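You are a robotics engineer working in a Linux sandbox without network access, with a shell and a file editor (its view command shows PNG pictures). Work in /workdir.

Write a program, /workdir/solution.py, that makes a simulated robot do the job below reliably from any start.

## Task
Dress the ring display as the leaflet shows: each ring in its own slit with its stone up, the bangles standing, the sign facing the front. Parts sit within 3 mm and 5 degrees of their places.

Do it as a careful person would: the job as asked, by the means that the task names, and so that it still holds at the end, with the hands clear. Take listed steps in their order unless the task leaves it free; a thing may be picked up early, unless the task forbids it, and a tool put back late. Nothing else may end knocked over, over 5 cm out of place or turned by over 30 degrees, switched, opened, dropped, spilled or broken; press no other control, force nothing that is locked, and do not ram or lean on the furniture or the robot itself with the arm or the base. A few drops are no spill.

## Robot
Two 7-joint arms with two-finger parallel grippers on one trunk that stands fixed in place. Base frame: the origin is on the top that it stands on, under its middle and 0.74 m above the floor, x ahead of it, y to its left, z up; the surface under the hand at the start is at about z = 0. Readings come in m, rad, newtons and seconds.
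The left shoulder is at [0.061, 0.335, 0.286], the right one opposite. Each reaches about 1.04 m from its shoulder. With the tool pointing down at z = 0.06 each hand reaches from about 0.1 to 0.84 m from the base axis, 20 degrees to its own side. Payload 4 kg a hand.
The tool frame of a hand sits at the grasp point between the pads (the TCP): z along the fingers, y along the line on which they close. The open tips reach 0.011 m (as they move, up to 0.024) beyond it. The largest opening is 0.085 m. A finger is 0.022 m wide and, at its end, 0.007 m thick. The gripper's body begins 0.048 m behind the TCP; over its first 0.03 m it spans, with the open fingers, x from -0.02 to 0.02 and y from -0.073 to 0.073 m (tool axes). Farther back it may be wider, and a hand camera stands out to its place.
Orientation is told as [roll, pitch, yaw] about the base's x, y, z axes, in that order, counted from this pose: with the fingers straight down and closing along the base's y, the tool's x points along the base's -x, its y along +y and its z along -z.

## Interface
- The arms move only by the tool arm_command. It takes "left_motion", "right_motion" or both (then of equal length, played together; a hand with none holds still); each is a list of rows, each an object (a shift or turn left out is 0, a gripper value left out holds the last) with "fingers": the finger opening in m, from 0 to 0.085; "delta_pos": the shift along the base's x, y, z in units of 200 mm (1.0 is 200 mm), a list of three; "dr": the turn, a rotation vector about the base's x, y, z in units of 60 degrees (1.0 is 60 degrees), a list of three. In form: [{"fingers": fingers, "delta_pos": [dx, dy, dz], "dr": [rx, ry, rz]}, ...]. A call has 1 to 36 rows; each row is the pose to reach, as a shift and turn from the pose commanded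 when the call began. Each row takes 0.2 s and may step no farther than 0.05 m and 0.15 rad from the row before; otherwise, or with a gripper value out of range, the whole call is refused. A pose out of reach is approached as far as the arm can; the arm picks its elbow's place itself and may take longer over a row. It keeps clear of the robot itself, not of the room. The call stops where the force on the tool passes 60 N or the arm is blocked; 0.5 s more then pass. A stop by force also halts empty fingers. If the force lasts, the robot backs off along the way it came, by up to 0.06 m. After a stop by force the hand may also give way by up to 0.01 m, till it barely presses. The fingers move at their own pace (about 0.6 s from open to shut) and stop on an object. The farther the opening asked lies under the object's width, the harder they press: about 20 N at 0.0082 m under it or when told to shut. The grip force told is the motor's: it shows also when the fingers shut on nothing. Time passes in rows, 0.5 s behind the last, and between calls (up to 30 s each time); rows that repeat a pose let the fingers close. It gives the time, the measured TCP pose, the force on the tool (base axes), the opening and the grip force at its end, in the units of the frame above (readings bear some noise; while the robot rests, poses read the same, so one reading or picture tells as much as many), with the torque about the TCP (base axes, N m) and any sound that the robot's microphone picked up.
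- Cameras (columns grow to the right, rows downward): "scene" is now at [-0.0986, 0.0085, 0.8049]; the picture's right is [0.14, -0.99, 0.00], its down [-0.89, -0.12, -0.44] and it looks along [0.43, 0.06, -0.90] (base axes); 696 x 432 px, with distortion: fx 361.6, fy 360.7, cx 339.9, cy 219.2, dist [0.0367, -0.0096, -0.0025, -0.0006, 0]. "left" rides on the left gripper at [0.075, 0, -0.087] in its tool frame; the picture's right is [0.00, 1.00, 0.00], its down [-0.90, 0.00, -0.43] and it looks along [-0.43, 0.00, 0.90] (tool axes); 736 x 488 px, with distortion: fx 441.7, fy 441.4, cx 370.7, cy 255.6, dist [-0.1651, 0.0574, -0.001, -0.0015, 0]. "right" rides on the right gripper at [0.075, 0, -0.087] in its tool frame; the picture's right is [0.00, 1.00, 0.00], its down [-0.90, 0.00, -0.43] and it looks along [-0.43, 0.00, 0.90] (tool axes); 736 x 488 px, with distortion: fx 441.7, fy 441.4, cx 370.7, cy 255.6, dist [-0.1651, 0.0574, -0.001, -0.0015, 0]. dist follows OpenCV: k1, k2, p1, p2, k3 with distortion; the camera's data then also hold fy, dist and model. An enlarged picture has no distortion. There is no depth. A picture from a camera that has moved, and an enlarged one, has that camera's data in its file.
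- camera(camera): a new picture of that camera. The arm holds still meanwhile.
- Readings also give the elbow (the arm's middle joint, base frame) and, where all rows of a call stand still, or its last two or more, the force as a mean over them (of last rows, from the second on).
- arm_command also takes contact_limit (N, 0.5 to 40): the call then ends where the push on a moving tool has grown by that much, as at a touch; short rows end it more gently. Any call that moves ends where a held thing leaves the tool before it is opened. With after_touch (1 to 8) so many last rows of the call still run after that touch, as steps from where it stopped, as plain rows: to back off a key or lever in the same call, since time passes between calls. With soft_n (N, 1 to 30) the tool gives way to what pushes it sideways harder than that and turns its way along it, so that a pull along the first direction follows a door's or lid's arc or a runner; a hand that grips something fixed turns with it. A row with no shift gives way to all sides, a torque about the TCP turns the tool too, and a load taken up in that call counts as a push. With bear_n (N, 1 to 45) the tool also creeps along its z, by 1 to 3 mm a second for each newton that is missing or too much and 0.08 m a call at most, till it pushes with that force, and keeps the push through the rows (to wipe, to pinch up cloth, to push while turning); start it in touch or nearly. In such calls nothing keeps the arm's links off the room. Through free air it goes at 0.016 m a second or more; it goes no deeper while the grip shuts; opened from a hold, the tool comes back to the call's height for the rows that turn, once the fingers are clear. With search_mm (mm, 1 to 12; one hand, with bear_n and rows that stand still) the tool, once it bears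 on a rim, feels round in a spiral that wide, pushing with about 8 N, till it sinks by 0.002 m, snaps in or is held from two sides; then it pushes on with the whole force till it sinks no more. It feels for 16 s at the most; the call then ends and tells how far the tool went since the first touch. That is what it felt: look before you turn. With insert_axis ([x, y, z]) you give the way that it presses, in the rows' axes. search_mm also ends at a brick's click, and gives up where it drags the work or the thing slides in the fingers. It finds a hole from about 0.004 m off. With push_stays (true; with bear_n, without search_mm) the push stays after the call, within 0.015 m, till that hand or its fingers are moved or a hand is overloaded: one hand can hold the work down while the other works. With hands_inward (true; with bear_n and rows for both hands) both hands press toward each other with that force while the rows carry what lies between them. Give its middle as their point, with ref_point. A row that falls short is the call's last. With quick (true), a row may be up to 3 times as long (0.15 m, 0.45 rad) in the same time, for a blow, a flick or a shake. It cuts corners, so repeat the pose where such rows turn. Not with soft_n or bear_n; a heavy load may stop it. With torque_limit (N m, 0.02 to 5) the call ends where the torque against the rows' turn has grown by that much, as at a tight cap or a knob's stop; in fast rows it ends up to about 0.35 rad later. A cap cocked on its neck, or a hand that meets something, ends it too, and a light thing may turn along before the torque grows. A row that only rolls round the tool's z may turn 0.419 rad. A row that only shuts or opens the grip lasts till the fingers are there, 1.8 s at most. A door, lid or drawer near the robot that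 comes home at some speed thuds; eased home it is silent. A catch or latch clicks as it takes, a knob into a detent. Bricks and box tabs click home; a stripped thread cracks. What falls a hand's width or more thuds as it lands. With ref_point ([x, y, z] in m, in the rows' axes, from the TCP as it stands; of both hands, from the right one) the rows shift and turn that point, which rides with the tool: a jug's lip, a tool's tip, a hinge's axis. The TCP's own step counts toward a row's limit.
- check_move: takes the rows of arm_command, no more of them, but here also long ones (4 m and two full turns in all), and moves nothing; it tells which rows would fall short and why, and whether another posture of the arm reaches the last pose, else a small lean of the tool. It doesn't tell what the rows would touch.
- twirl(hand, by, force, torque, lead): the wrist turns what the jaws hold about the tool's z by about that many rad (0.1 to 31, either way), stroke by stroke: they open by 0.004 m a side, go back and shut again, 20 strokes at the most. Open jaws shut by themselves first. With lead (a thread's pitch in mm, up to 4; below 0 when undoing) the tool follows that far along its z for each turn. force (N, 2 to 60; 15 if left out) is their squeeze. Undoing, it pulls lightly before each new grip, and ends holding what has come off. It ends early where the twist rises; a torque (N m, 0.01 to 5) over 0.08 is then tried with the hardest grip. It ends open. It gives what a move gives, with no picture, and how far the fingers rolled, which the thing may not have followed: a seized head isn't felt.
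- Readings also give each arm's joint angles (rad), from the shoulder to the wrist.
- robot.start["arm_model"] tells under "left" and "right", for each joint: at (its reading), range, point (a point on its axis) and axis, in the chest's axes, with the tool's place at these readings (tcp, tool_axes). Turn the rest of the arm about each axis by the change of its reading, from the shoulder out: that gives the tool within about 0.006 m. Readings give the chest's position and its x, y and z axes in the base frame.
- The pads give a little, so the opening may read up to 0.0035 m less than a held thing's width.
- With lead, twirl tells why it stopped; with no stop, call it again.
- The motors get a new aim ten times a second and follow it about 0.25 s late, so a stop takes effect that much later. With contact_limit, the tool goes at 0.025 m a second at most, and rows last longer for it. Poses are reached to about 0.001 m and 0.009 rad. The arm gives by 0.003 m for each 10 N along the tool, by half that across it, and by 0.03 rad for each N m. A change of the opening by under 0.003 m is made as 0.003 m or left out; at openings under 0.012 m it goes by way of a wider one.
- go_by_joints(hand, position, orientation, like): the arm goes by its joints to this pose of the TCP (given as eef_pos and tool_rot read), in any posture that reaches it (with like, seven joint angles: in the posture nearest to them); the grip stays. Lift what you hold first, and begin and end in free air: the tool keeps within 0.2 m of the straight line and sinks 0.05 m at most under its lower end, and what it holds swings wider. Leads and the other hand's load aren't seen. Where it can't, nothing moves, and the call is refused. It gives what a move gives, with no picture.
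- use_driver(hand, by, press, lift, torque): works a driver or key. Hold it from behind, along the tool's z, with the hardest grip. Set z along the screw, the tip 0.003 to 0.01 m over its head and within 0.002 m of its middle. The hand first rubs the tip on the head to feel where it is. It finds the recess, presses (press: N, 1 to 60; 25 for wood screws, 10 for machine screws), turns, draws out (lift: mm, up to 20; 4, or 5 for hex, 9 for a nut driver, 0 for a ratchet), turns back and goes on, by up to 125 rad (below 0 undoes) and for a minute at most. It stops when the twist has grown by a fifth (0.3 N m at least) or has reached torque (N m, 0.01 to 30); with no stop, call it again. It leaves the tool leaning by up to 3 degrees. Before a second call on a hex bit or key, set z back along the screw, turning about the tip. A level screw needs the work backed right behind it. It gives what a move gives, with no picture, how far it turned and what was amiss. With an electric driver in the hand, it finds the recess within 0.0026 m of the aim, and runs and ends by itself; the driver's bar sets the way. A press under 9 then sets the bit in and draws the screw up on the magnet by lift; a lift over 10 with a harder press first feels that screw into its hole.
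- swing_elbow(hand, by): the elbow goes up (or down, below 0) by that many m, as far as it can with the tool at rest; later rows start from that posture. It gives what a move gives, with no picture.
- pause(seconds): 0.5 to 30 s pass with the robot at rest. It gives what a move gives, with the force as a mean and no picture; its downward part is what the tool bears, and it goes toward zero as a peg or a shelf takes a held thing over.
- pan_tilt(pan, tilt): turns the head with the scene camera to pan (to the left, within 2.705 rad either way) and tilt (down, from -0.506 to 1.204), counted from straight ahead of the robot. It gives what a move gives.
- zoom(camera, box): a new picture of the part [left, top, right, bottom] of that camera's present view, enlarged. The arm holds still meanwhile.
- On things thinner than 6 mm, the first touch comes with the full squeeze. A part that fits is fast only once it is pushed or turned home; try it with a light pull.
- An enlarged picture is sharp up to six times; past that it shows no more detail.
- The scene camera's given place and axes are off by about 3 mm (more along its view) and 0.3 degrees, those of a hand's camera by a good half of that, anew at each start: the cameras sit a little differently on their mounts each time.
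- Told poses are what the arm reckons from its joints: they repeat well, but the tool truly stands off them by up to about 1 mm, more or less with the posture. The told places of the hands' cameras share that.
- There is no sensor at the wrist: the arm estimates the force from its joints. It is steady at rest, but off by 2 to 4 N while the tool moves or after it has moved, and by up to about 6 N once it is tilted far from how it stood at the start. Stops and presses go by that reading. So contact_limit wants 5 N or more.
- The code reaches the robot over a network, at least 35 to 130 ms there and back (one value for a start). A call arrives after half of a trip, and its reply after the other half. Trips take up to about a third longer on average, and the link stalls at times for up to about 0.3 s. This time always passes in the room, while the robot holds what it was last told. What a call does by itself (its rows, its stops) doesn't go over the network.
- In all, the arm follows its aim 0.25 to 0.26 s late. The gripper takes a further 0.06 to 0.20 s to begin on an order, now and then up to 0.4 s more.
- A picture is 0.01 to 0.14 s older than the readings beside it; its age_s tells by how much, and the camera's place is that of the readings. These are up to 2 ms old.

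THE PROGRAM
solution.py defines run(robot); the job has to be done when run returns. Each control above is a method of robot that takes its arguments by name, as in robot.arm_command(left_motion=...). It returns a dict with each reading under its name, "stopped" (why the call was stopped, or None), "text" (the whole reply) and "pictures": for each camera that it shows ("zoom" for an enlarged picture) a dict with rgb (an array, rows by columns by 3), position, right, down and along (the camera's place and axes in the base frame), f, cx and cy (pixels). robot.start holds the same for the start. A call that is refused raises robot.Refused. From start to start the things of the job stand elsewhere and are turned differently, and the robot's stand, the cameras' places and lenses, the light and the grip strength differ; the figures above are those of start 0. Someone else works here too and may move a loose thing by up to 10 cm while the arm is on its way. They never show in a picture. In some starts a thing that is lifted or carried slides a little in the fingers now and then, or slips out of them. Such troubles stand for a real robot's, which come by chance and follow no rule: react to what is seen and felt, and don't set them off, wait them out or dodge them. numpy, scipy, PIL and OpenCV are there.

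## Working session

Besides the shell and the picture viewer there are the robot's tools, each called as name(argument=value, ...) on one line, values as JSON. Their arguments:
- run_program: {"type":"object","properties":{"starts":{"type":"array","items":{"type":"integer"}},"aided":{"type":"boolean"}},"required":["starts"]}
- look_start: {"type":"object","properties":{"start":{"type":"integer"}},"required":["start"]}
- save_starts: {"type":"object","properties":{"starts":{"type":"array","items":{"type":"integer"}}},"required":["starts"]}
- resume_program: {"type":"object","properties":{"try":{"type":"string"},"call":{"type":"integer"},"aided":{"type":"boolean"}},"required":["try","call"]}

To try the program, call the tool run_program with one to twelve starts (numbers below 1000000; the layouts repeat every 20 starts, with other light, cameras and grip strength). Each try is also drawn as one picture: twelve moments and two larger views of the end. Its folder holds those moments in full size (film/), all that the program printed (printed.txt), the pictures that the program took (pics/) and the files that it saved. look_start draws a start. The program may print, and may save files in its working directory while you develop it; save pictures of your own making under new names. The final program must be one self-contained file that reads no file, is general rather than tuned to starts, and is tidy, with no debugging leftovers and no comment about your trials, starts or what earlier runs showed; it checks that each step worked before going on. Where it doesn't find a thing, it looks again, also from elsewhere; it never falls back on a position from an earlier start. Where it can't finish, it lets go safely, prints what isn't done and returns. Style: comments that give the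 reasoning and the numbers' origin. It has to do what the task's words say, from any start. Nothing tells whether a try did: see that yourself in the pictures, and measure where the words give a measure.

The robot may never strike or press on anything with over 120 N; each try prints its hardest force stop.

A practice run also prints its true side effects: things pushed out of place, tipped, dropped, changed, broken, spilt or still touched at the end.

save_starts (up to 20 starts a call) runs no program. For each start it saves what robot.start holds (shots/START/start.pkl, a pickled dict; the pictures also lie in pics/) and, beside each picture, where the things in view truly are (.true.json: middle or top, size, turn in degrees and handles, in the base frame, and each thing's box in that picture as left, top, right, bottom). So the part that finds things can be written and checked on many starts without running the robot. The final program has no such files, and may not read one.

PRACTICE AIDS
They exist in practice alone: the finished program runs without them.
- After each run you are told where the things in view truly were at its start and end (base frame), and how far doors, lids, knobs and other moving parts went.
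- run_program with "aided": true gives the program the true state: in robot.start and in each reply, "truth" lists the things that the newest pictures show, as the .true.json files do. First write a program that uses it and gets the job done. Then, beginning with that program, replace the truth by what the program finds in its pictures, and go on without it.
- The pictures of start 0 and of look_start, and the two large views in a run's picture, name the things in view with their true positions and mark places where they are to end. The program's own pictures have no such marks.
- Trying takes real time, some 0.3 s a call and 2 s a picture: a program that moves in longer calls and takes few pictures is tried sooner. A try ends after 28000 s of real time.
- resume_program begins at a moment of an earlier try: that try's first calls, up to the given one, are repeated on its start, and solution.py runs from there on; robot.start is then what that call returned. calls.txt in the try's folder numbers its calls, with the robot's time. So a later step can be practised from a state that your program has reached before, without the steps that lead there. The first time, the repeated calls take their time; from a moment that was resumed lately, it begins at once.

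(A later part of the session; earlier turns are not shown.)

View /workdir/v/m1.png

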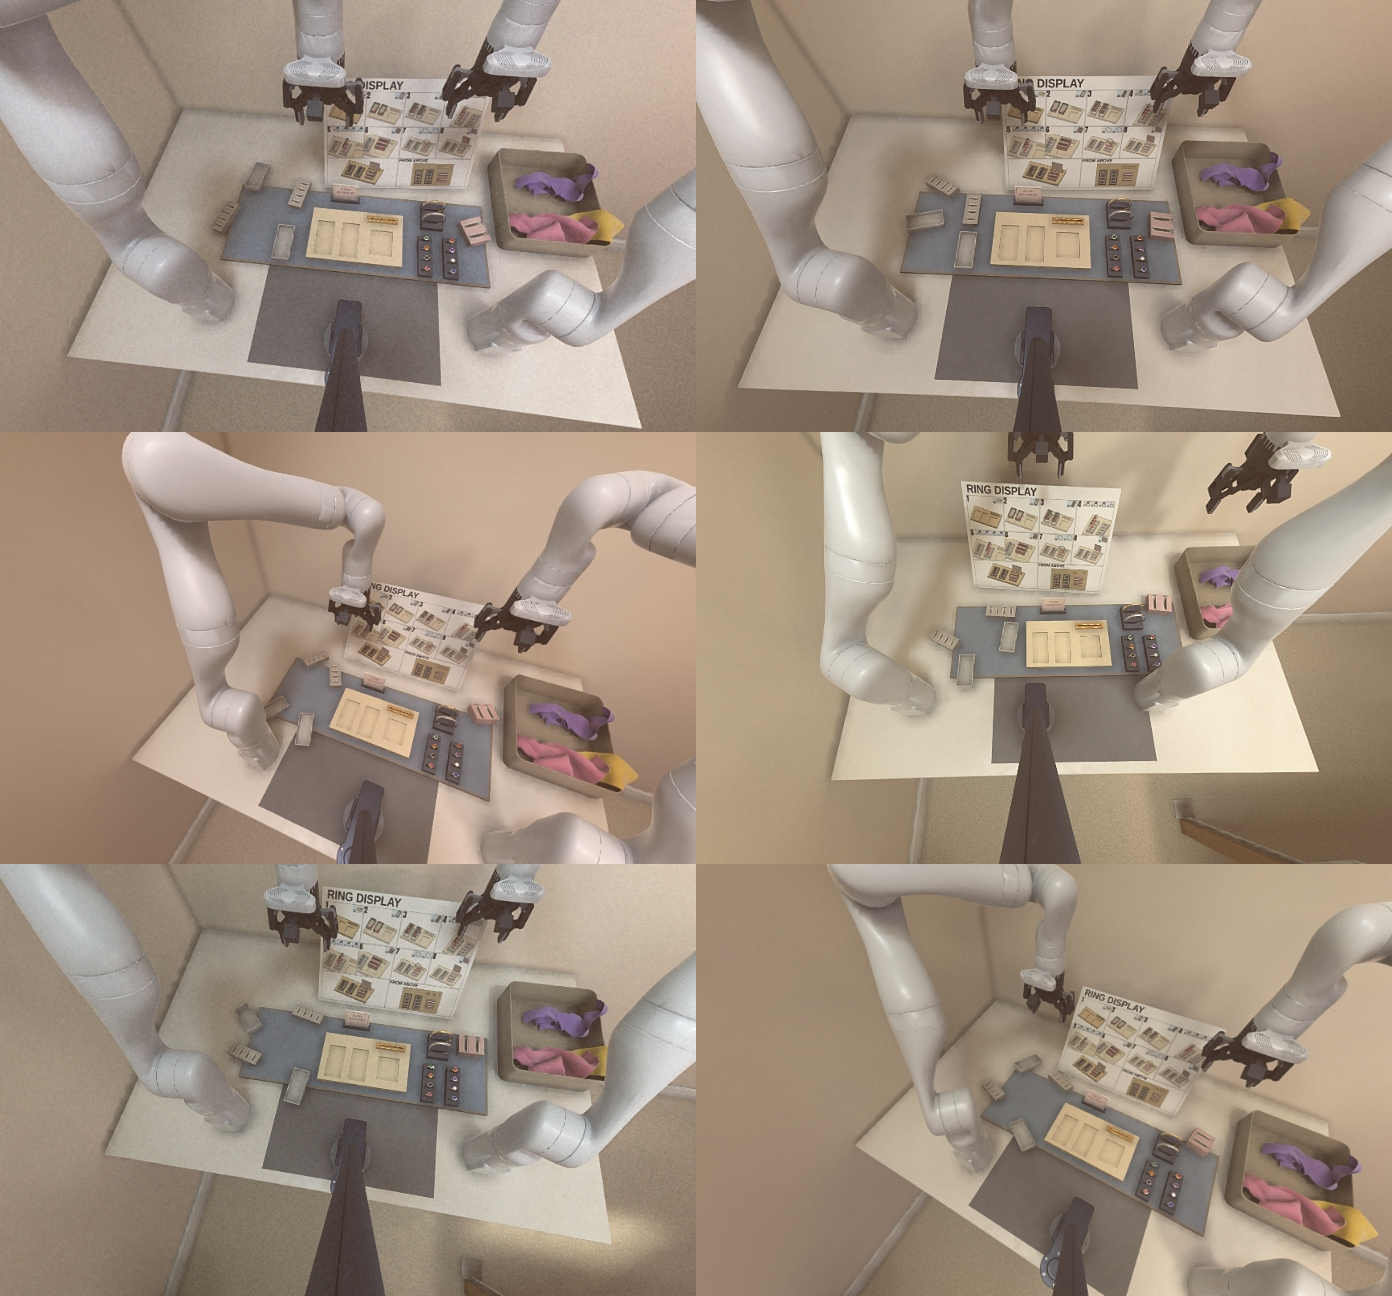

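View /workdir/v/m2.png

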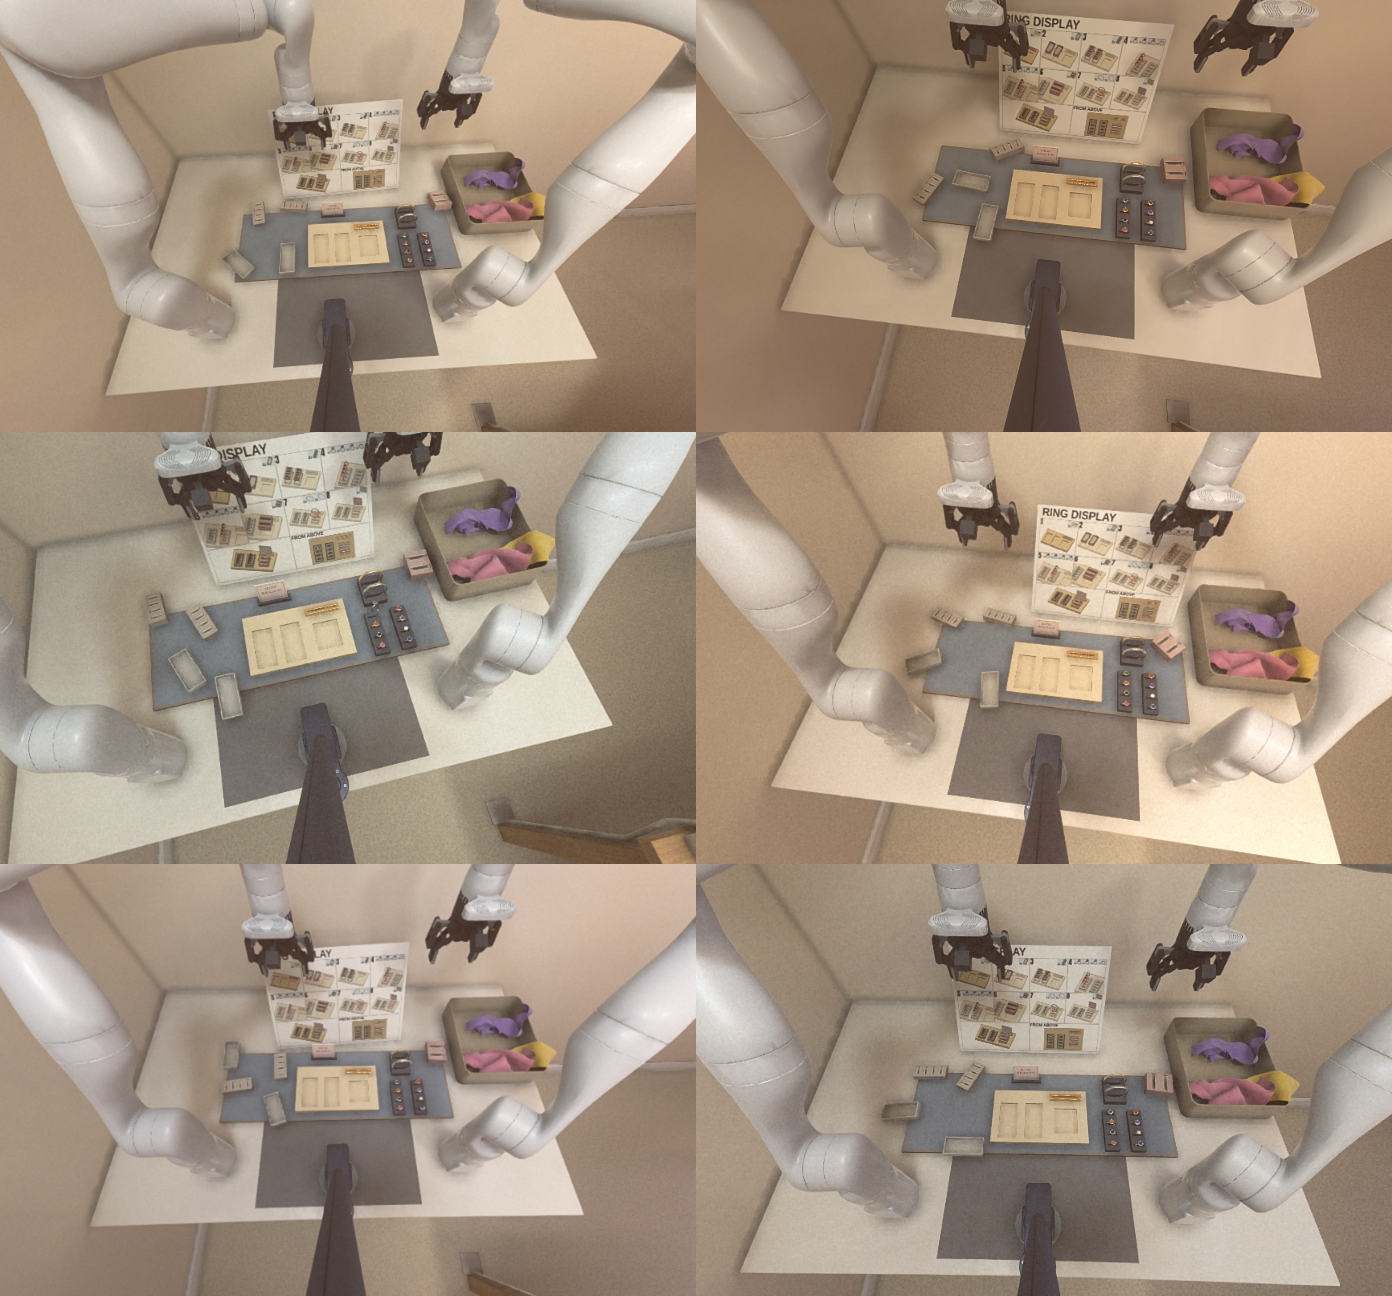

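```bash
cd /workdir; mkdir -p dev; cat > dev/base.py <<'EOF'
import numpy as np, cv2, json, pickle
from scipy.spatial.transform import Rotation as Rot
R0=np.diag([-1.,1.,-1.])
def rot(rpy): return Rot.from_euler('xyz',rpy).as_matrix()@R0
class Arm:
    def __init__(s,robot,side):
        s.robot=robot; s.side=side; s.read(robot.start); s.cp=s.p.copy(); s.cR=s.R.copy()
    def read(s,r):
        s.last=r
        s.p=np.array(r[s.side+'_eef_pos']); s.R=rot(r[s.side+'_tool_rot']); s.gap=r[s.side+'_finger_gap']
        s.F=np.array(r[s.side+'_wrist_force']); s.q=r[s.side+'_joint angles']
    def go(s,p=None,R=None,fingers=None,step=.04,hold=0,**kw):
        p=s.cp if p is None else np.array(p,float); R=s.cR if R is None else R
        while True:
            d=p-s.cp; w=Rot.from_matrix(R@s.cR.T).as_rotvec()
            n=max(1,int(np.ceil(max(np.linalg.norm(d)/step,np.linalg.norm(w)/.14))))
            m=min(n,36-hold)
            rows=[dict(delta_pos=(d*k/n/.2).tolist(),dr=(w*k/n/(np.pi/3)).tolist()) for k in list(range(1,m+1))+[m]*hold]
            if fingers is not None:
                for r in rows: r['fingers']=fingers
            r=s.robot.arm_command(**{s.side+'_motion':rows},**kw); s.read(r)
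            s.cp=s.cp+d*m/n; s.cR=Rot.from_rotvec(w*m/n).as_matrix()@s.cR
            if r['stopped']:
                print('stopped',r['stopped']); s.cp=s.p.copy(); s.cR=s.R.copy(); return r
            if m==n: return r
EOF
cat dev/base.py > solution.py; cat >> solution.py <<'EOF'
def run(robot):
    L=Arm(robot,'left'); R=Arm(robot,'right')
    print(robot.start.get('truth'))
    r=L.go([.30,.30,.25],rot([0,0,0])); print(r['text']); print(r.keys(), r['pictures'].keys())
    r=R.go([.30,-.30,.25],rot([0,0,0]))
    r=robot.zoom(camera='scene',box=[270,20,480,170]); print(r['text']); print({k:v for k,v in r['pictures']['zoom'].items() if k!='rgb'}, r['pictures']['zoom']['rgb'].shape)
    r=robot.zoom(camera='scene',box=[300,160,520,290])
    r=L.go([.36,.02,.22],rot([0,-.5,0]))
    r=robot.camera(camera='left'); print(r['text'])
    for b in ([100,0,400,200],[330,0,630,200],[100,150,400,350],[330,150,630,350]):
        robot.zoom(camera='left',box=b)
    r=L.go([.27,.0,.14],rot([0,0.2,0])); r=robot.camera(camera='left'); print(r.get('truth'))
    r=L.go([.30,.25,.16],rot([0,0.2,0])); r=robot.camera(camera='left')
    r=R.go([.25,-.22,.10],rot([0,0.2,0])); r=robot.camera(camera='right')
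    robot.zoom(camera='right',box=[220,100,520,300])
    r=R.go([.37,-.25,.14],rot([0,0.,0])); r=robot.camera(camera='right');  print(r.get('truth'))
EOF
```

```text
(no output)
```

run_program(starts=[0], aided=true)

```text
start 0: the program ran to its end; ended at 15 s after 19 calls; force stops 0; side effects: none; picture: runs/003_start0/film.png
truly, at the start (base frame, m): empty ring frame middle [0.266, 0.194, 0.019], turned -92.0 degrees; slotted ring pad middle [0.413, 0.147, 0.017], turned -36.0 degrees; empty ring frame middle [0.19, 0.286, 0.019], turned -49.0 degrees; slotted ring pad middle [0.378, 0.318, 0.018], turned -4.0 degrees; white pearl cocktail ring middle [0.219, -0.25, 0.03], turned -90.0 degrees; pink cocktail ring middle [0.191, -0.185, 0.029], turned -90.0 degrees; red cocktail ring middle [0.275, -0.25, 0.029], turned -90.0 degrees; orange cocktail ring middle [0.247, -0.185, 0.029], turned -90.0 degrees; blue cocktail ring middle [0.191, -0.25, 0.029], turned -90.0 degrees; green cocktail ring middle [0.275, -0.185, 0.029], turned -90.0 degrees; purple cocktail ring middle [0.247, -0.25, 0.029], turned -90.0 degrees; black cocktail ring middle [0.219, -0.185, 0.029], turned -90.0 degrees; slotted bangle block middle [0.39, -0.321, 0.022], turned -134.0 degrees; round gold display bangle middle [0.369, -0.205, 0.045], turned -90.0 degrees; round silver display bangle middle [0.331, -0.205, 0.045], turned -90.0 degrees; new season sign middle [0.385, 0.04, 0.047], turned -90.0 degrees
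truly, at the end (base frame, m): empty ring frame middle [0.266, 0.194, 0.019], turned -92.0 degrees; slotted ring pad middle [0.413, 0.147, 0.017], turned -36.0 degrees; empty ring frame middle [0.19, 0.286, 0.019], turned -49.0 degrees; slotted ring pad middle [0.378, 0.318, 0.018], turned -4.0 degrees; white pearl cocktail ring middle [0.219, -0.25, 0.03], turned -90.0 degrees; pink cocktail ring middle [0.191, -0.185, 0.029], turned -90.0 degrees; red cocktail ring middle [0.275, -0.25, 0.029], turned -90.0 degrees; orange cocktail ring middle [0.247, -0.185, 0.029], turned -90.0 degrees; blue cocktail ring middle [0.191, -0.25, 0.029], turned -90.0 degrees; green cocktail ring middle [0.275, -0.185, 0.029], turned -90.0 degrees; purple cocktail ring middle [0.247, -0.25, 0.029], turned -90.0 degrees; black cocktail ring middle [0.219, -0.185, 0.029], turned -90.0 degrees; slotted bangle block middle [0.39, -0.321, 0.022], turned -134.0 degrees; round gold display bangle middle [0.369, -0.205, 0.045], turned -90.0 degrees; round silver display bangle middle [0.331, -0.205, 0.045], turned -90.0 degrees; new season sign middle [0.385, 0.04, 0.047], turned -90.0 degrees
3, 0.075], 'yaw': -90.0, 'tilt': 3, 'foot_top_z': [0.01, 0.085]}]
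[{'name': 'empty ring frame', 'centre': [0.266, 0.194, 0.019], 'size': [0.045, 0.098, 0.019], 'yaw': -92.0, 'tilt': 0, 'foot_top_z': [0.009, 0.028]}, {'name': 'slotted ring pad', 'centre': [0.413, 0.147, 0.017], 'size': [0.039, 0.092, 0.018], 'yaw': -36.0, 'tilt': 12, 'foot_top_z': [0.0, 0.035]}, {'name': 'empty ring frame', 'centre': [0.19, 0.286, 0.019], 'size': [0.045, 0.098, 0.019], 'yaw': -49.0, 'tilt': 0, 'foot_top_z': [0.009, 0.028]}, {'name': 'slotted ring pad', 'centre': [0.378, 0.318, 0.018], 'size': [0.039, 0.092, 0.018], 'yaw': -4.0, 'tilt': 0, 'foot_top_z': [0.009, 0.027]}, {'name': 'white pearl cocktail ring', 'centre': [0.219, -0.25, 0.03], 'size': [0.021, 0.01, 0.029], 'yaw': -90.0, 'tilt': 1, 'foot_top_z': [0.015, 0.045]}, {'name': 'pink cocktail ring', 'centre': [0.191, -0.185, 0.029], 'size': [0.021, 0.012, 0.027], 'yaw': -90.0, 'tilt': 1, 'foot_top_z': [0.015, 0.043]}, {'name': 'red cocktail ring', 'centre': [0.275, -0.25, 0.029], 'size': [0.021, 0.012, 0.027], 'yaw': -90.0, 'tilt': 1, 'foot_top_z': [0.015, 0.043]}, {'name': 'orange cocktail ring', 'centre': [0.247, -0.185, 0.029], 'size': [0.021, 0.012, 0.027], 'yaw': -90.0, 'tilt': 1, 'foot_top_z': [0.015, 0.043]}, {'name': 'blue cocktail ring', 'centre': [0.191, -0.25, 0.029], 'size': [0.021, 0.012, 0.027], 'yaw': -90.0, 'tilt': 1, 'foot_top_z': [0.015, 0.043]}, {'name': 'green cocktail ring', 'centre': [0.275, -0.185, 0.029], 'size': [0.021, 0.012, 0.027], 'yaw': -90.0, 'tilt': 1, 'foot_top_z': [0.015, 0.043]}, {'name': 'purple cocktail ring', 'centre': [0.247, -0.25, 0.029], 'size': [0.021, 0.012, 0.027], 'yaw': -90.0, 'tilt': 1, 'foot_top_z': [0.015, 0.043]}, {'name': 'black cocktail ring', 'centre': [0.219, -0.185, 0.029], 'size': [0.021, 0.012, 0.027], 'yaw': -90.0, 'tilt': 1, 'foot_top_z': [0.015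, 0.043]}, {'name': 'slotted bangle block', 'centre': [0.39, -0.321, 0.022], 'size': [0.058, 0.07, 0.026], 'yaw': -134.0, 'tilt': 0, 'foot_top_z': [0.009, 0.035]}, {'name': 'round gold display bangle', 'centre': [0.369, -0.205, 0.045], 'size': [0.062, 0.006, 0.062], 'yaw': -90.0, 'tilt': 0, 'foot_top_z': [0.014, 0.076]}, {'name': 'round silver display bangle', 'centre': [0.331, -0.205, 0.045], 'size': [0.062, 0.006, 0.062], 'yaw': -90.0, 'tilt': 0, 'foot_top_z': [0.014, 0.076]}, {'name': 'new season sign', 'centre': [0.385, 0.04, 0.047], 'size': [0.07, 0.003, 0.075], 'yaw': -90.0, 'tilt': 3, 'foot_top_z': [0.01, 0.085]}]
```

```bash
cd /workdir; ls -R runs/003_start0 | head -80; cut -c1-600 runs/003_start0/printed.txt | head -70; cat runs/003_start0/calls.txt | cut -c1-200
```

```text
runs/003_start0:
calls.txt
film
film.png
pics
printed.txt
solution.py

runs/003_start0/film:
00_0s.png
01_0s.png
02_7s.png
03_7s.png
04_7s.png
05_7s.png
06_12s.png
07_12s.png
08_12s.png
09_12s.png
10_15s.png
11_15s.png

runs/003_start0/pics:
000_left.json
000_left.png
000_right.json
000_right.png
000_scene.json
000_scene.png
003_zoom.json
003_zoom.png
004_zoom.json
004_zoom.png
007_left.json
007_left.png
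008_zoom.json
008_zoom.png
009_zoom.json
009_zoom.png
010_zoom.json
010_zoom.png
011_zoom.json
011_zoom.png
013_left.json
013_left.png
016_left.json
016_left.png
018_right.json
018_right.png
019_zoom.json
019_zoom.png
021_right.json
021_right.png
[{'name': 'empty ring frame', 'centre': [0.266, 0.194, 0.019], 'size': [0.045, 0.098, 0.019], 'yaw': -92.0, 'tilt': 0, 'foot_top_z': [0.009, 0.028]}, {'name': 'slotted ring pad', 'centre': [0.413, 0.147, 0.017], 'size': [0.039, 0.092, 0.018], 'yaw': -36.0, 'tilt': 12, 'foot_top_z': [0.0, 0.035]}, {'name': 'empty ring frame', 'centre': [0.19, 0.286, 0.019], 'size': [0.045, 0.098, 0.019], 'yaw': -49.0, 'tilt': 0, 'foot_top_z': [0.009, 0.028]}, {'name': 'slotted ring pad', 'centre': [0.378, 0.318, 0.018], 'size': [0.039, 0.092, 0.018], 'yaw': -4.0, 'tilt': 0, 'foot_top_z': [0.009, 0.027]}, {'name
time: 1.8
left_eef_pos: [0.2994, 0.3001, 0.2504]
left_tool_rot: [-0.004, -0.004, 0.001]
left_wrist_force: [1.3, -0.4, -1.8]
left_moment: [0.16, 0.2, 0.22]
left_finger_gap: 0.0853
left_finger_force: 0.0
left_joint angles: [-0.19, -0.089, -0.278, 2.135, -0.031, 1.089, 3.068]
left_elbow: [0.021, 0.328, 0.7049]
right_eef_pos: [0.481, -0.2532, 0.3122]
right_tool_rot: [0.002, 0.0, -0.002]
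right_wrist_force: [0.0, 0.0, -0.7]
right_moment: [0.02, -0.04, -0.05]
right_finger_gap: 0.0853
right_finger_force: 0.1
right_joint angles: [-0.574, 0.59, -1.295, 1.47, 0.565, 1.504, 2.431]
right_elbow: [0.2469, -0.463, 0.6389]
left joints allow a turn about the tool's z of: [0.0, -6.283]
chest position: [0.0002, -0.0, 0.2858]
chest axes: [[1.0, 0.0001, 0.0], [-0.0001, 1.0, 0.0], [0.0, 0.0, 1.0]]
head pan, tilt: [0.136, 1.117]
dict_keys(['stopped', 'text', 'time', 'left_eef_pos', 'left_tool_rot', 'left_wrist_force', 'left_moment', 'left_finger_gap', 'left_finger_force', 'left_joint angles', 'left_elbow', 'right_eef_pos', 'right_tool_rot', 'right_wrist_force', 'right_moment', 'right_finger_gap', 'right_finger_force', 'right_joint angles', 'right_elbow', "left joints allow a turn about the tool's z of", 'chest position', 'chest axes', 'head pan, tilt', 'truth', 'pictures']) dict_keys([])
2.93 times; it has an f, cx and cy of its own
{'position': array([-0.0986,  0.0085,  0.8049]), 'right': array([ 0.1364, -0.9907,  0.    ]), 'down': array([-0.8902, -0.1226, -0.4388]), 'along': array([ 0.4347,  0.0598, -0.8986]), 'f': 1060.4, 'cx': 245.9, 'cy': 577.4, 'age_s': 0.033} (434, 696, 3)
taken
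[{'name': 'empty ring frame', 'centre': [0.266, 0.194, 0.019], 'size': [0.045, 0.098, 0.019], 'yaw': -92.0, 'tilt': 0, 'foot_top_z': [0.009, 0.028]}, {'name': 'slotted ring pad', 'centre': [0.413, 0.147, 0.017], 'size': [0.039, 0.092, 0.018], 'yaw': -36.0, 'tilt': 12, 'foot_top_z': [0.0, 0.035]}, {'name': 'empty ring frame', 'centre': [0.19, 0.286, 0.019], 'size': [0.045, 0.098, 0.019], 'yaw': -49.0, 'tilt': 0, 'foot_top_z': [0.009, 0.028]}, {'name': 'slotted ring pad', 'centre': [0.378, 0.318, 0.018], 'size': [0.039, 0.092, 0.018], 'yaw': -4.0, 'tilt': 0, 'foot_top_z': [0.009, 0.027]}, {'name
[{'name': 'empty ring frame', 'centre': [0.266, 0.194, 0.019], 'size': [0.045, 0.098, 0.019], 'yaw': -92.0, 'tilt': 0, 'foot_top_z': [0.009, 0.028]}, {'name': 'slotted ring pad', 'centre': [0.413, 0.147, 0.017], 'size': [0.039, 0.092, 0.018], 'yaw': -36.0, 'tilt': 12, 'foot_top_z': [0.0, 0.035]}, {'name': 'empty ring frame', 'centre': [0.19, 0.286, 0.019], 'size': [0.045, 0.098, 0.019], 'yaw': -49.0, 'tilt': 0, 'foot_top_z': [0.009, 0.028]}, {'name': 'slotted ring pad', 'centre': [0.378, 0.318, 0.018], 'size': [0.039, 0.092, 0.018], 'yaw': -4.0, 'tilt': 0, 'foot_top_z': [0.009, 0.027]}, {'name
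1 1.8 s arm_command
2 3.4 s arm_command
3 3.5 s zoom
4 3.6 s zoom
5 6.8 s arm_command
6 6.9 s camera
7 7.0 s zoom
8 7.1 s zoom
9 7.2 s zoom
10 7.3 s zoom
11 9.7 s arm_command
12 9.8 s camera
13 11.9 s arm_command
14 12.1 s camera
15 13.7 s arm_command
16 13.8 s camera
17 13.9 s zoom
18 15.3 s arm_command
19 15.4 s camera
```

View /workdir/runs/003_start0/film.png

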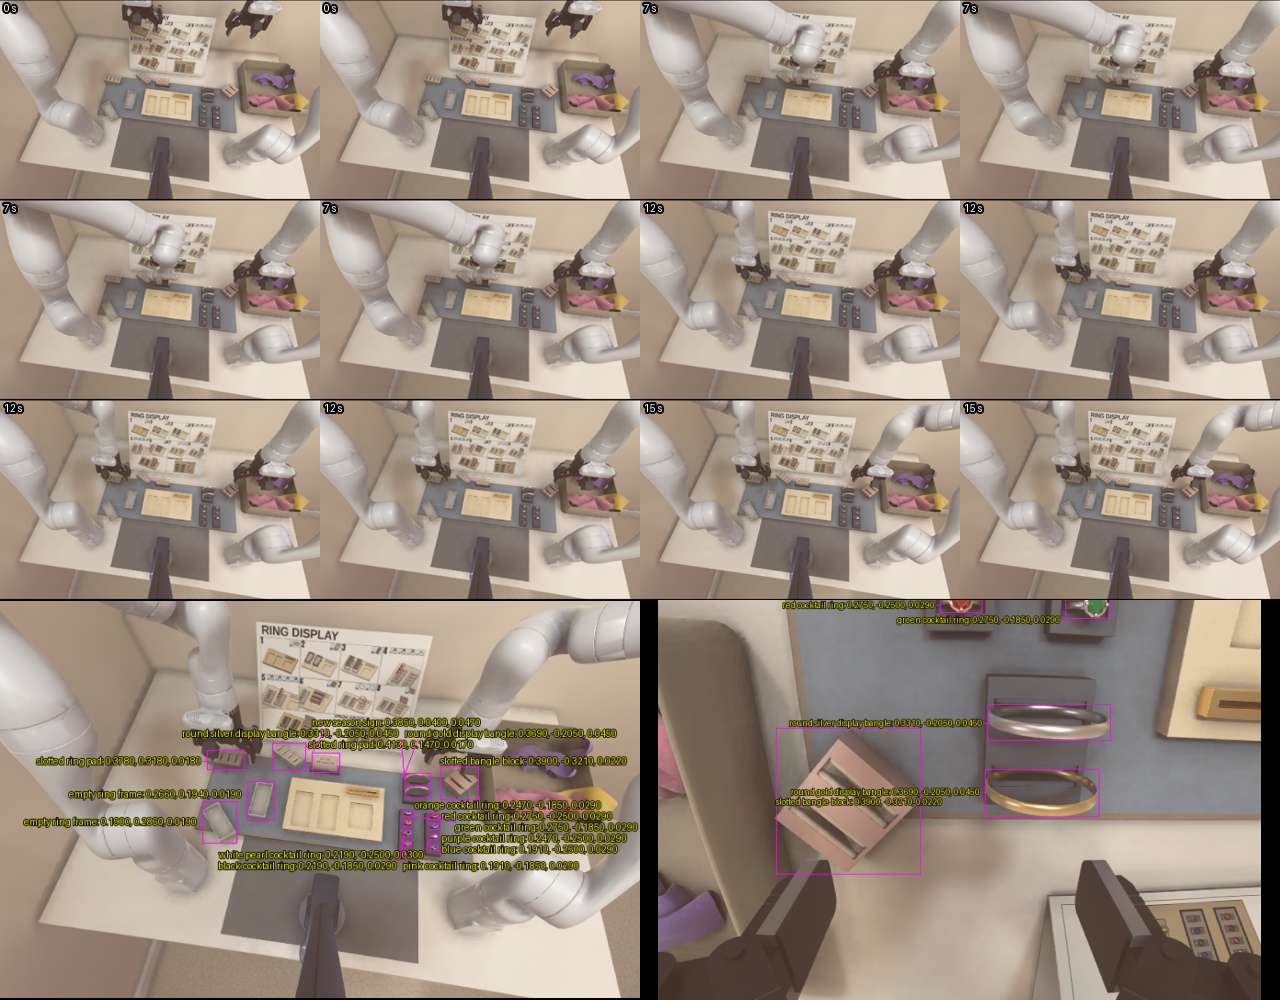

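```bash
cd /workdir; cat > dev/mont.py <<'EOF'
import sys,cv2,numpy as np
# mont.py out cols rot180 files...
out,cols,rot=sys.argv[1],int(sys.argv[2]),sys.argv[3]
ims=[cv2.imread(f) for f in sys.argv[4:]]
if 'r' in rot: ims=[i[::-1,::-1] for i in ims]
w,h=(490,326) if 's' in rot else (736,488)
ims=[cv2.resize(i,(w,h),interpolation=cv2.INTER_AREA) for i in ims]
for i,f in zip(ims,sys.argv[4:]): cv2.putText(i,f.split('/')[-1][:-4],(3,14),0,.5,(0,255,255),1)
while len(ims)%cols: ims.append(ims[0]*0)
cv2.imwrite(out,np.vstack([np.hstack(ims[i:i+cols]) for i in range(0,len(ims),cols)]))
EOF
P=runs/003_start0/pics; python3 dev/mont.py v/a.png 2 r $P/007_left.png $P/008_zoom.png $P/009_zoom.png $P/010_zoom.png $P/011_zoom.png; python3 dev/mont.py v/b.png 2 n $P/003_zoom.png $P/004_zoom.png $P/013_left.png $P/016_left.png $P/018_right.png $P/019_zoom.png
```

```text
(no output)
```

View /workdir/v/a.png

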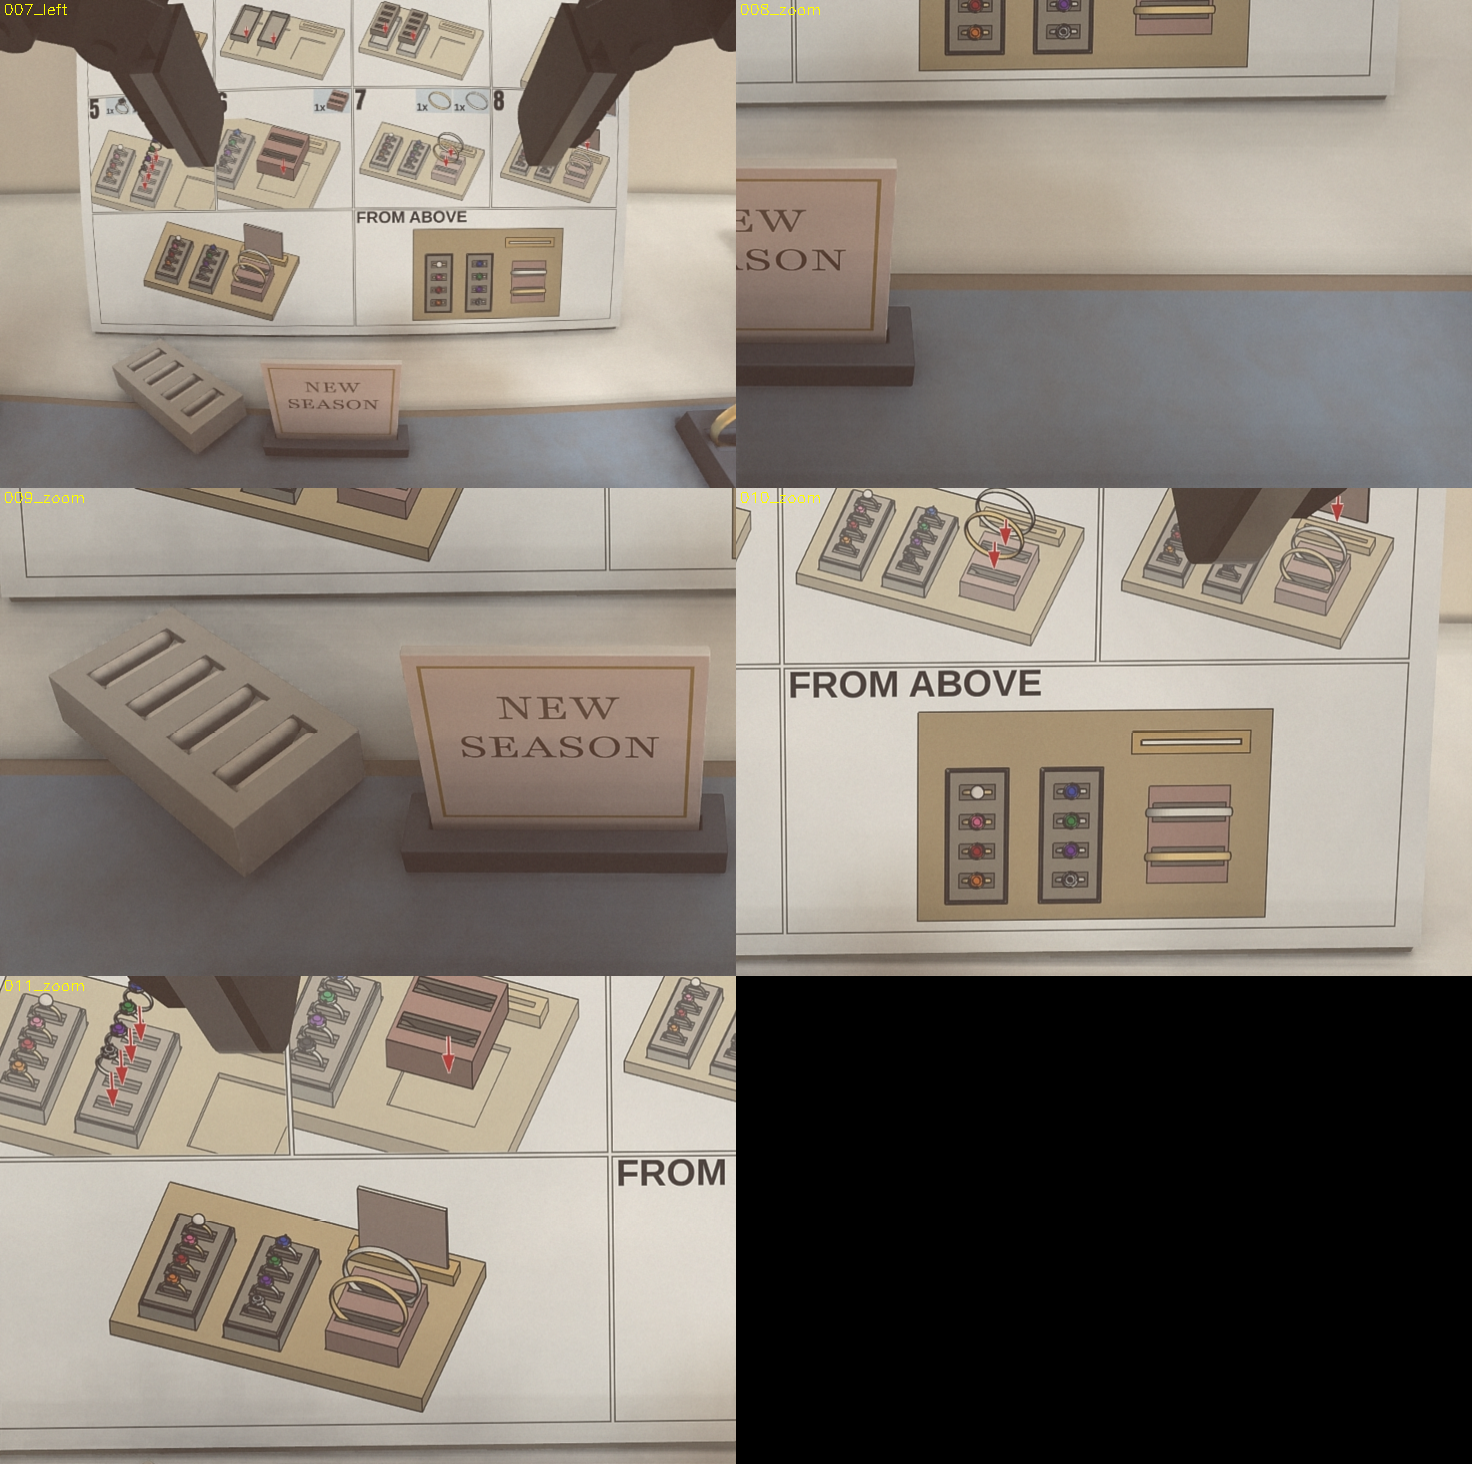

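View /workdir/v/b.png

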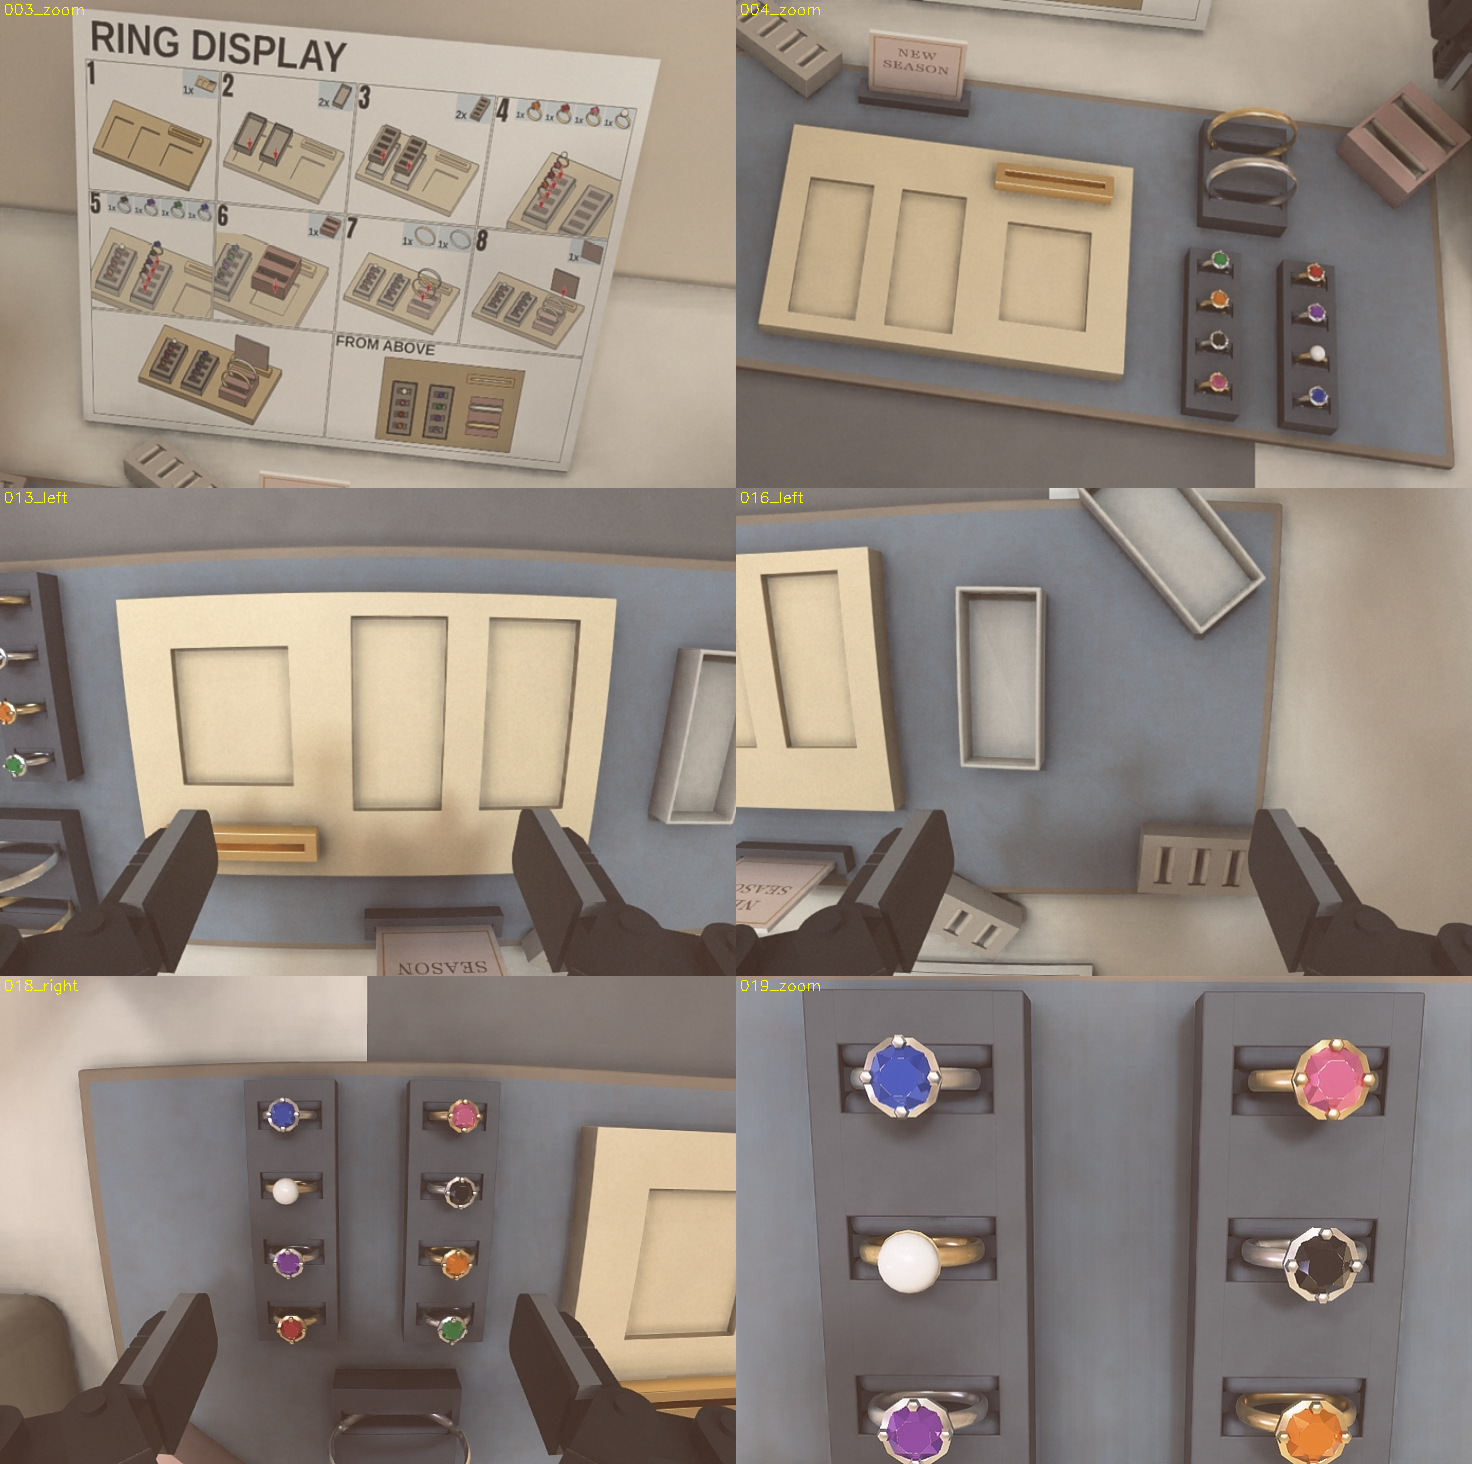

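```bash
cd /workdir; cat >> dev/base.py <<'EOF'
LOG=[]
def snap(robot,arm,tag,zoom=None):
    r=robot.camera(camera=arm.side) if zoom is None else robot.zoom(camera=arm.side,box=zoom)
    p=dict(list(r['pictures'].values())[0]); p.update(tag=tag,side=arm.side,tcp=arm.p.copy(),R=arm.R.copy(),gap=arm.gap,q=arm.q,truth=r.get('truth'))
    LOG.append(p); return p
def dump(): pickle.dump(LOG,open('log.pkl','wb'))
D=np.pi/180
def yawto(arm,yaw,p=None):
    # go in steps so that the turn keeps its sense
    cur=getattr(arm,'yaw',0.)
    n=int(abs(yaw-cur)//2.5)+1; p0=arm.cp.copy(); p=p0 if p is None else np.array(p)
    for k in range(1,n+1): r=arm.go(p0+(p-p0)*k/n,rot([0,0,cur+(yaw-cur)*k/n]))
    arm.yaw=yaw; return r
EOF
cat dev/base.py > solution.py; cat >> solution.py <<'EOF'
def run(robot):
    L=Arm(robot,'left'); R=Arm(robot,'right')
    for pan,tilt in ((1.3,.7),(2.5,.7),(-1.3,.7),(-2.5,.7)):
        robot.pan_tilt(pan=pan,tilt=tilt); robot.camera(camera='scene')
    robot.pan_tilt(pan=0,tilt=1.117)
    r=yawto(R,-1.,[.33,-.55,.3]); print(R.q)
    r=yawto(R,-1.8,[.10,-.62,.3]); print(R.q)
    L.go([.27,0,.2]); print(L.q)
    # deck views
    for yaw in (0,45,90,135,180,225):
        c=np.array([.265,0.,0.]); d=np.array([np.cos(yaw*D),np.sin(yaw*D),0])
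        yawto(L,yaw*D,c+d*.02+[0,0,.15]); snap(robot,L,'deck'); print(yaw,L.q,L.p)
    yawto(L,180*D,[.25,0.03,.09]); snap(robot,L,'deck')
    yawto(L,180*D,[.25,-0.06,.09]); snap(robot,L,'deck')
    yawto(L,0,[.26,0.03,.11]); snap(robot,L,'deck')
    L.go([.235,0.,.07]);
    for g in (.085,.065,.045,.03,.02,.01,0):
        L.go(fingers=g,hold=4); snap(robot,L,'finger')
    L.go([.34,-.06,.13],fingers=.085); snap(robot,L,'deck')
    L.go([.25,-.217,.13]); snap(robot,L,'rings'); print(L.q,L.p)
    L.go([.25,-.217,.07]); snap(robot,L,'rings')
    L.go([.21,-.185,.06],rot([0,-.6,0])); snap(robot,L,'rings'); snap(robot,L,'rings',[270,120,470,253]);print(L.q,L.p)
    L.go([.25,-.217,.13],rot([0,0,0]))
    yawto(L,90*D,[.24,-.2,.08]); snap(robot,L,'rings')
    yawto(L,180*D,[.22,-.217,.11]); snap(robot,L,'rings')
    yawto(L,180*D,[.34,-.25,.14]); snap(robot,L,'bangles')
    yawto(L,90*D,[.35,-.23,.14]); snap(robot,L,'bangles')
    yawto(L,0,[.38,-.25,.14]); snap(robot,L,'bangles')
    yawto(L,0,[.38,-.32,.10]); snap(robot,L,'block')
    yawto(L,0,[.38,-.32,.16])
    yawto(L,0,[.39,.04,.16]); snap(robot,L,'sign')
    yawto(L,0,[.385,.3,.12]); snap(robot,L,'pad')
    yawto(L,0,[.385,.32,.07]); snap(robot,L,'pad')
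    yawto(L,90*D,[.378,.32,.07]); snap(robot,L,'pad')
    yawto(L,90*D,[.29,.19,.09]); snap(robot,L,'frame'); print(L.q,L.p)
    yawto(L,0,[.29,.19,.09]); snap(robot,L,'frame')
    r=robot.check_move(left_motion=[dict(delta_pos=[-.5,.3,0])]); print(r)
    r=robot.check_move(left_motion=[dict(delta_pos=[-.2,0,-.3]),dict(delta_pos=[-.3,0,-.3])]); print(r)
    r=robot.check_move(left_motion=[dict(delta_pos=[0.1,0,0])]); print(r)
    dump()
EOF
```

```text
(no output)
```

run_program(starts=[0])

```text
start 0: the program ran to its end; ended at 94 s after 84 calls; force stops 1, the hardest at 60 N; side effects: none; picture: runs/004_start0/film.png
truly, at the start (base frame, m): empty ring frame middle [0.266, 0.194, 0.019], turned -92.0 degrees; slotted ring pad middle [0.413, 0.147, 0.017], turned -36.0 degrees; empty ring frame middle [0.19, 0.286, 0.019], turned -49.0 degrees; slotted ring pad middle [0.378, 0.318, 0.018], turned -4.0 degrees; white pearl cocktail ring middle [0.219, -0.25, 0.03], turned -90.0 degrees; pink cocktail ring middle [0.191, -0.185, 0.029], turned -90.0 degrees; red cocktail ring middle [0.275, -0.25, 0.029], turned -90.0 degrees; orange cocktail ring middle [0.247, -0.185, 0.029], turned -90.0 degrees; blue cocktail ring middle [0.191, -0.25, 0.029], turned -90.0 degrees; green cocktail ring middle [0.275, -0.185, 0.029], turned -90.0 degrees; purple cocktail ring middle [0.247, -0.25, 0.029], turned -90.0 degrees; black cocktail ring middle [0.219, -0.185, 0.029], turned -90.0 degrees; slotted bangle block middle [0.39, -0.321, 0.022], turned -134.0 degrees; round gold display bangle middle [0.369, -0.205, 0.045], turned -90.0 degrees; round silver display bangle middle [0.331, -0.205, 0.045], turned -90.0 degrees; new season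 sign middle [0.385, 0.04, 0.047], turned -90.0 degrees
truly, at the end (base frame, m): empty ring frame middle [0.266, 0.194, 0.019], turned -92.0 degrees; slotted ring pad middle [0.413, 0.147, 0.017], turned -36.0 degrees; empty ring frame middle [0.19, 0.286, 0.019], turned -49.0 degrees; slotted ring pad middle [0.378, 0.318, 0.018], turned -2.0 degrees; white pearl cocktail ring middle [0.219, -0.25, 0.03], turned -90.0 degrees; pink cocktail ring middle [0.191, -0.185, 0.029], turned -90.0 degrees; red cocktail ring middle [0.275, -0.25, 0.029], turned -90.0 degrees; orange cocktail ring middle [0.247, -0.185, 0.029], turned -90.0 degrees; blue cocktail ring middle [0.191, -0.25, 0.029], turned -90.0 degrees; green cocktail ring middle [0.275, -0.185, 0.029], turned -90.0 degrees; purple cocktail ring middle [0.247, -0.25, 0.029], turned -90.0 degrees; black cocktail ring middle [0.219, -0.185, 0.029], turned -90.0 degrees; slotted bangle block middle [0.39, -0.321, 0.022], turned -134.0 degrees; round gold display bangle middle [0.369, -0.205, 0.045], turned -90.0 degrees; round silver display bangle middle [0.331, -0.205, 0.045], turned -90.0 degrees; new season sign middle [0.385, 0.04, 0.047], turned -90.0 degrees
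[-1.688, 0.363, -1.333, 1.735, 0.361, 1.332, 2.426]
[-2.826, 0.215, -1.581, 1.873, 0.22, 1.279, 2.524]
[0.595, 0.37, -0.543, 1.836, 0.225, 0.997, 1.909]
0 [0.602, 0.466, -0.508, 1.888, 0.29, 0.862, 1.885] [ 2.844e-01 -2.000e-04  1.498e-01]
45 [0.721, 0.407, -0.321, 1.939, 0.169, 0.824, 1.223] [0.2783 0.0141 0.1505]
90 [0.895, 0.363, -0.112, 1.986, 0.052, 0.796, 0.536] [0.2648 0.0204 0.1501]
135 [1.072, 0.351, 0.061, 2.002, -0.03, 0.791, -0.213] [0.2502 0.0141 0.1504]
180 [1.271, 0.375, 0.276, 1.974, -0.133, 0.813, -0.925] [ 0.2446 -0.0003  0.1498]
225 [1.401, 0.415, 0.457, 1.934, -0.239, 0.843, -1.609] [ 0.2507 -0.0146  0.1504]
[0.935, 0.881, -0.627, 1.236, 0.517, 1.182, 1.555] [ 0.2497 -0.2169  0.1298]
[1.487, 0.876, -0.216, 1.597, 0.965, 0.998, 0.827] [ 0.2092 -0.1852  0.0599]
stopped stopped in row 2 (left hand): the force on the tool passed its limit at 60 N (the readings are from after the stop); the commanded pose is now the measured one
[0.546, 0.33, 0.002, 2.377, 0.003, 0.435, 1.021] [0.29   0.1897 0.0894]
{'stopped': None, 'text': 'left hand would fall short: row 1 (row 1: joint 4 at its end (1 is at the shoulder); short by 0.056 m and 0.0 rad; no clear posture reaches the last pose from here; it does with the tool turned by [0.0, 0.262, 0.0] rad about the base axes)', 'left hand would fall short': 'row 1 (row 1: joint 4 at its end (1 is at the shoulder); short by 0.056 m and 0.0 rad; no clear posture reaches the last pose from here; it does with the tool turned by [0.0, 0.262, 0.0] rad about the base axes)', 'pictures': {}}
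{'stopped': None, 'text': 'left hand would fall short: row 2 (row 2: joint 4 at its end (1 is at the shoulder); short by 0.019 m and 0.0 rad; no clear posture reaches the last pose from here; it does with the tool turned by [-0.192, 0.192, 0.0] rad about the base axes)', 'left hand would fall short': 'row 2 (row 2: joint 4 at its end (1 is at the shoulder); short by 0.019 m and 0.0 rad; no clear posture reaches the last pose from here; it does with the tool turned by [-0.192, 0.192, 0.0] rad about the base axes)', 'pictures': {}}
{'stopped': None, 'text': 'every row is in reach', 'every row is in reach': '', 'pictures': {}}
```

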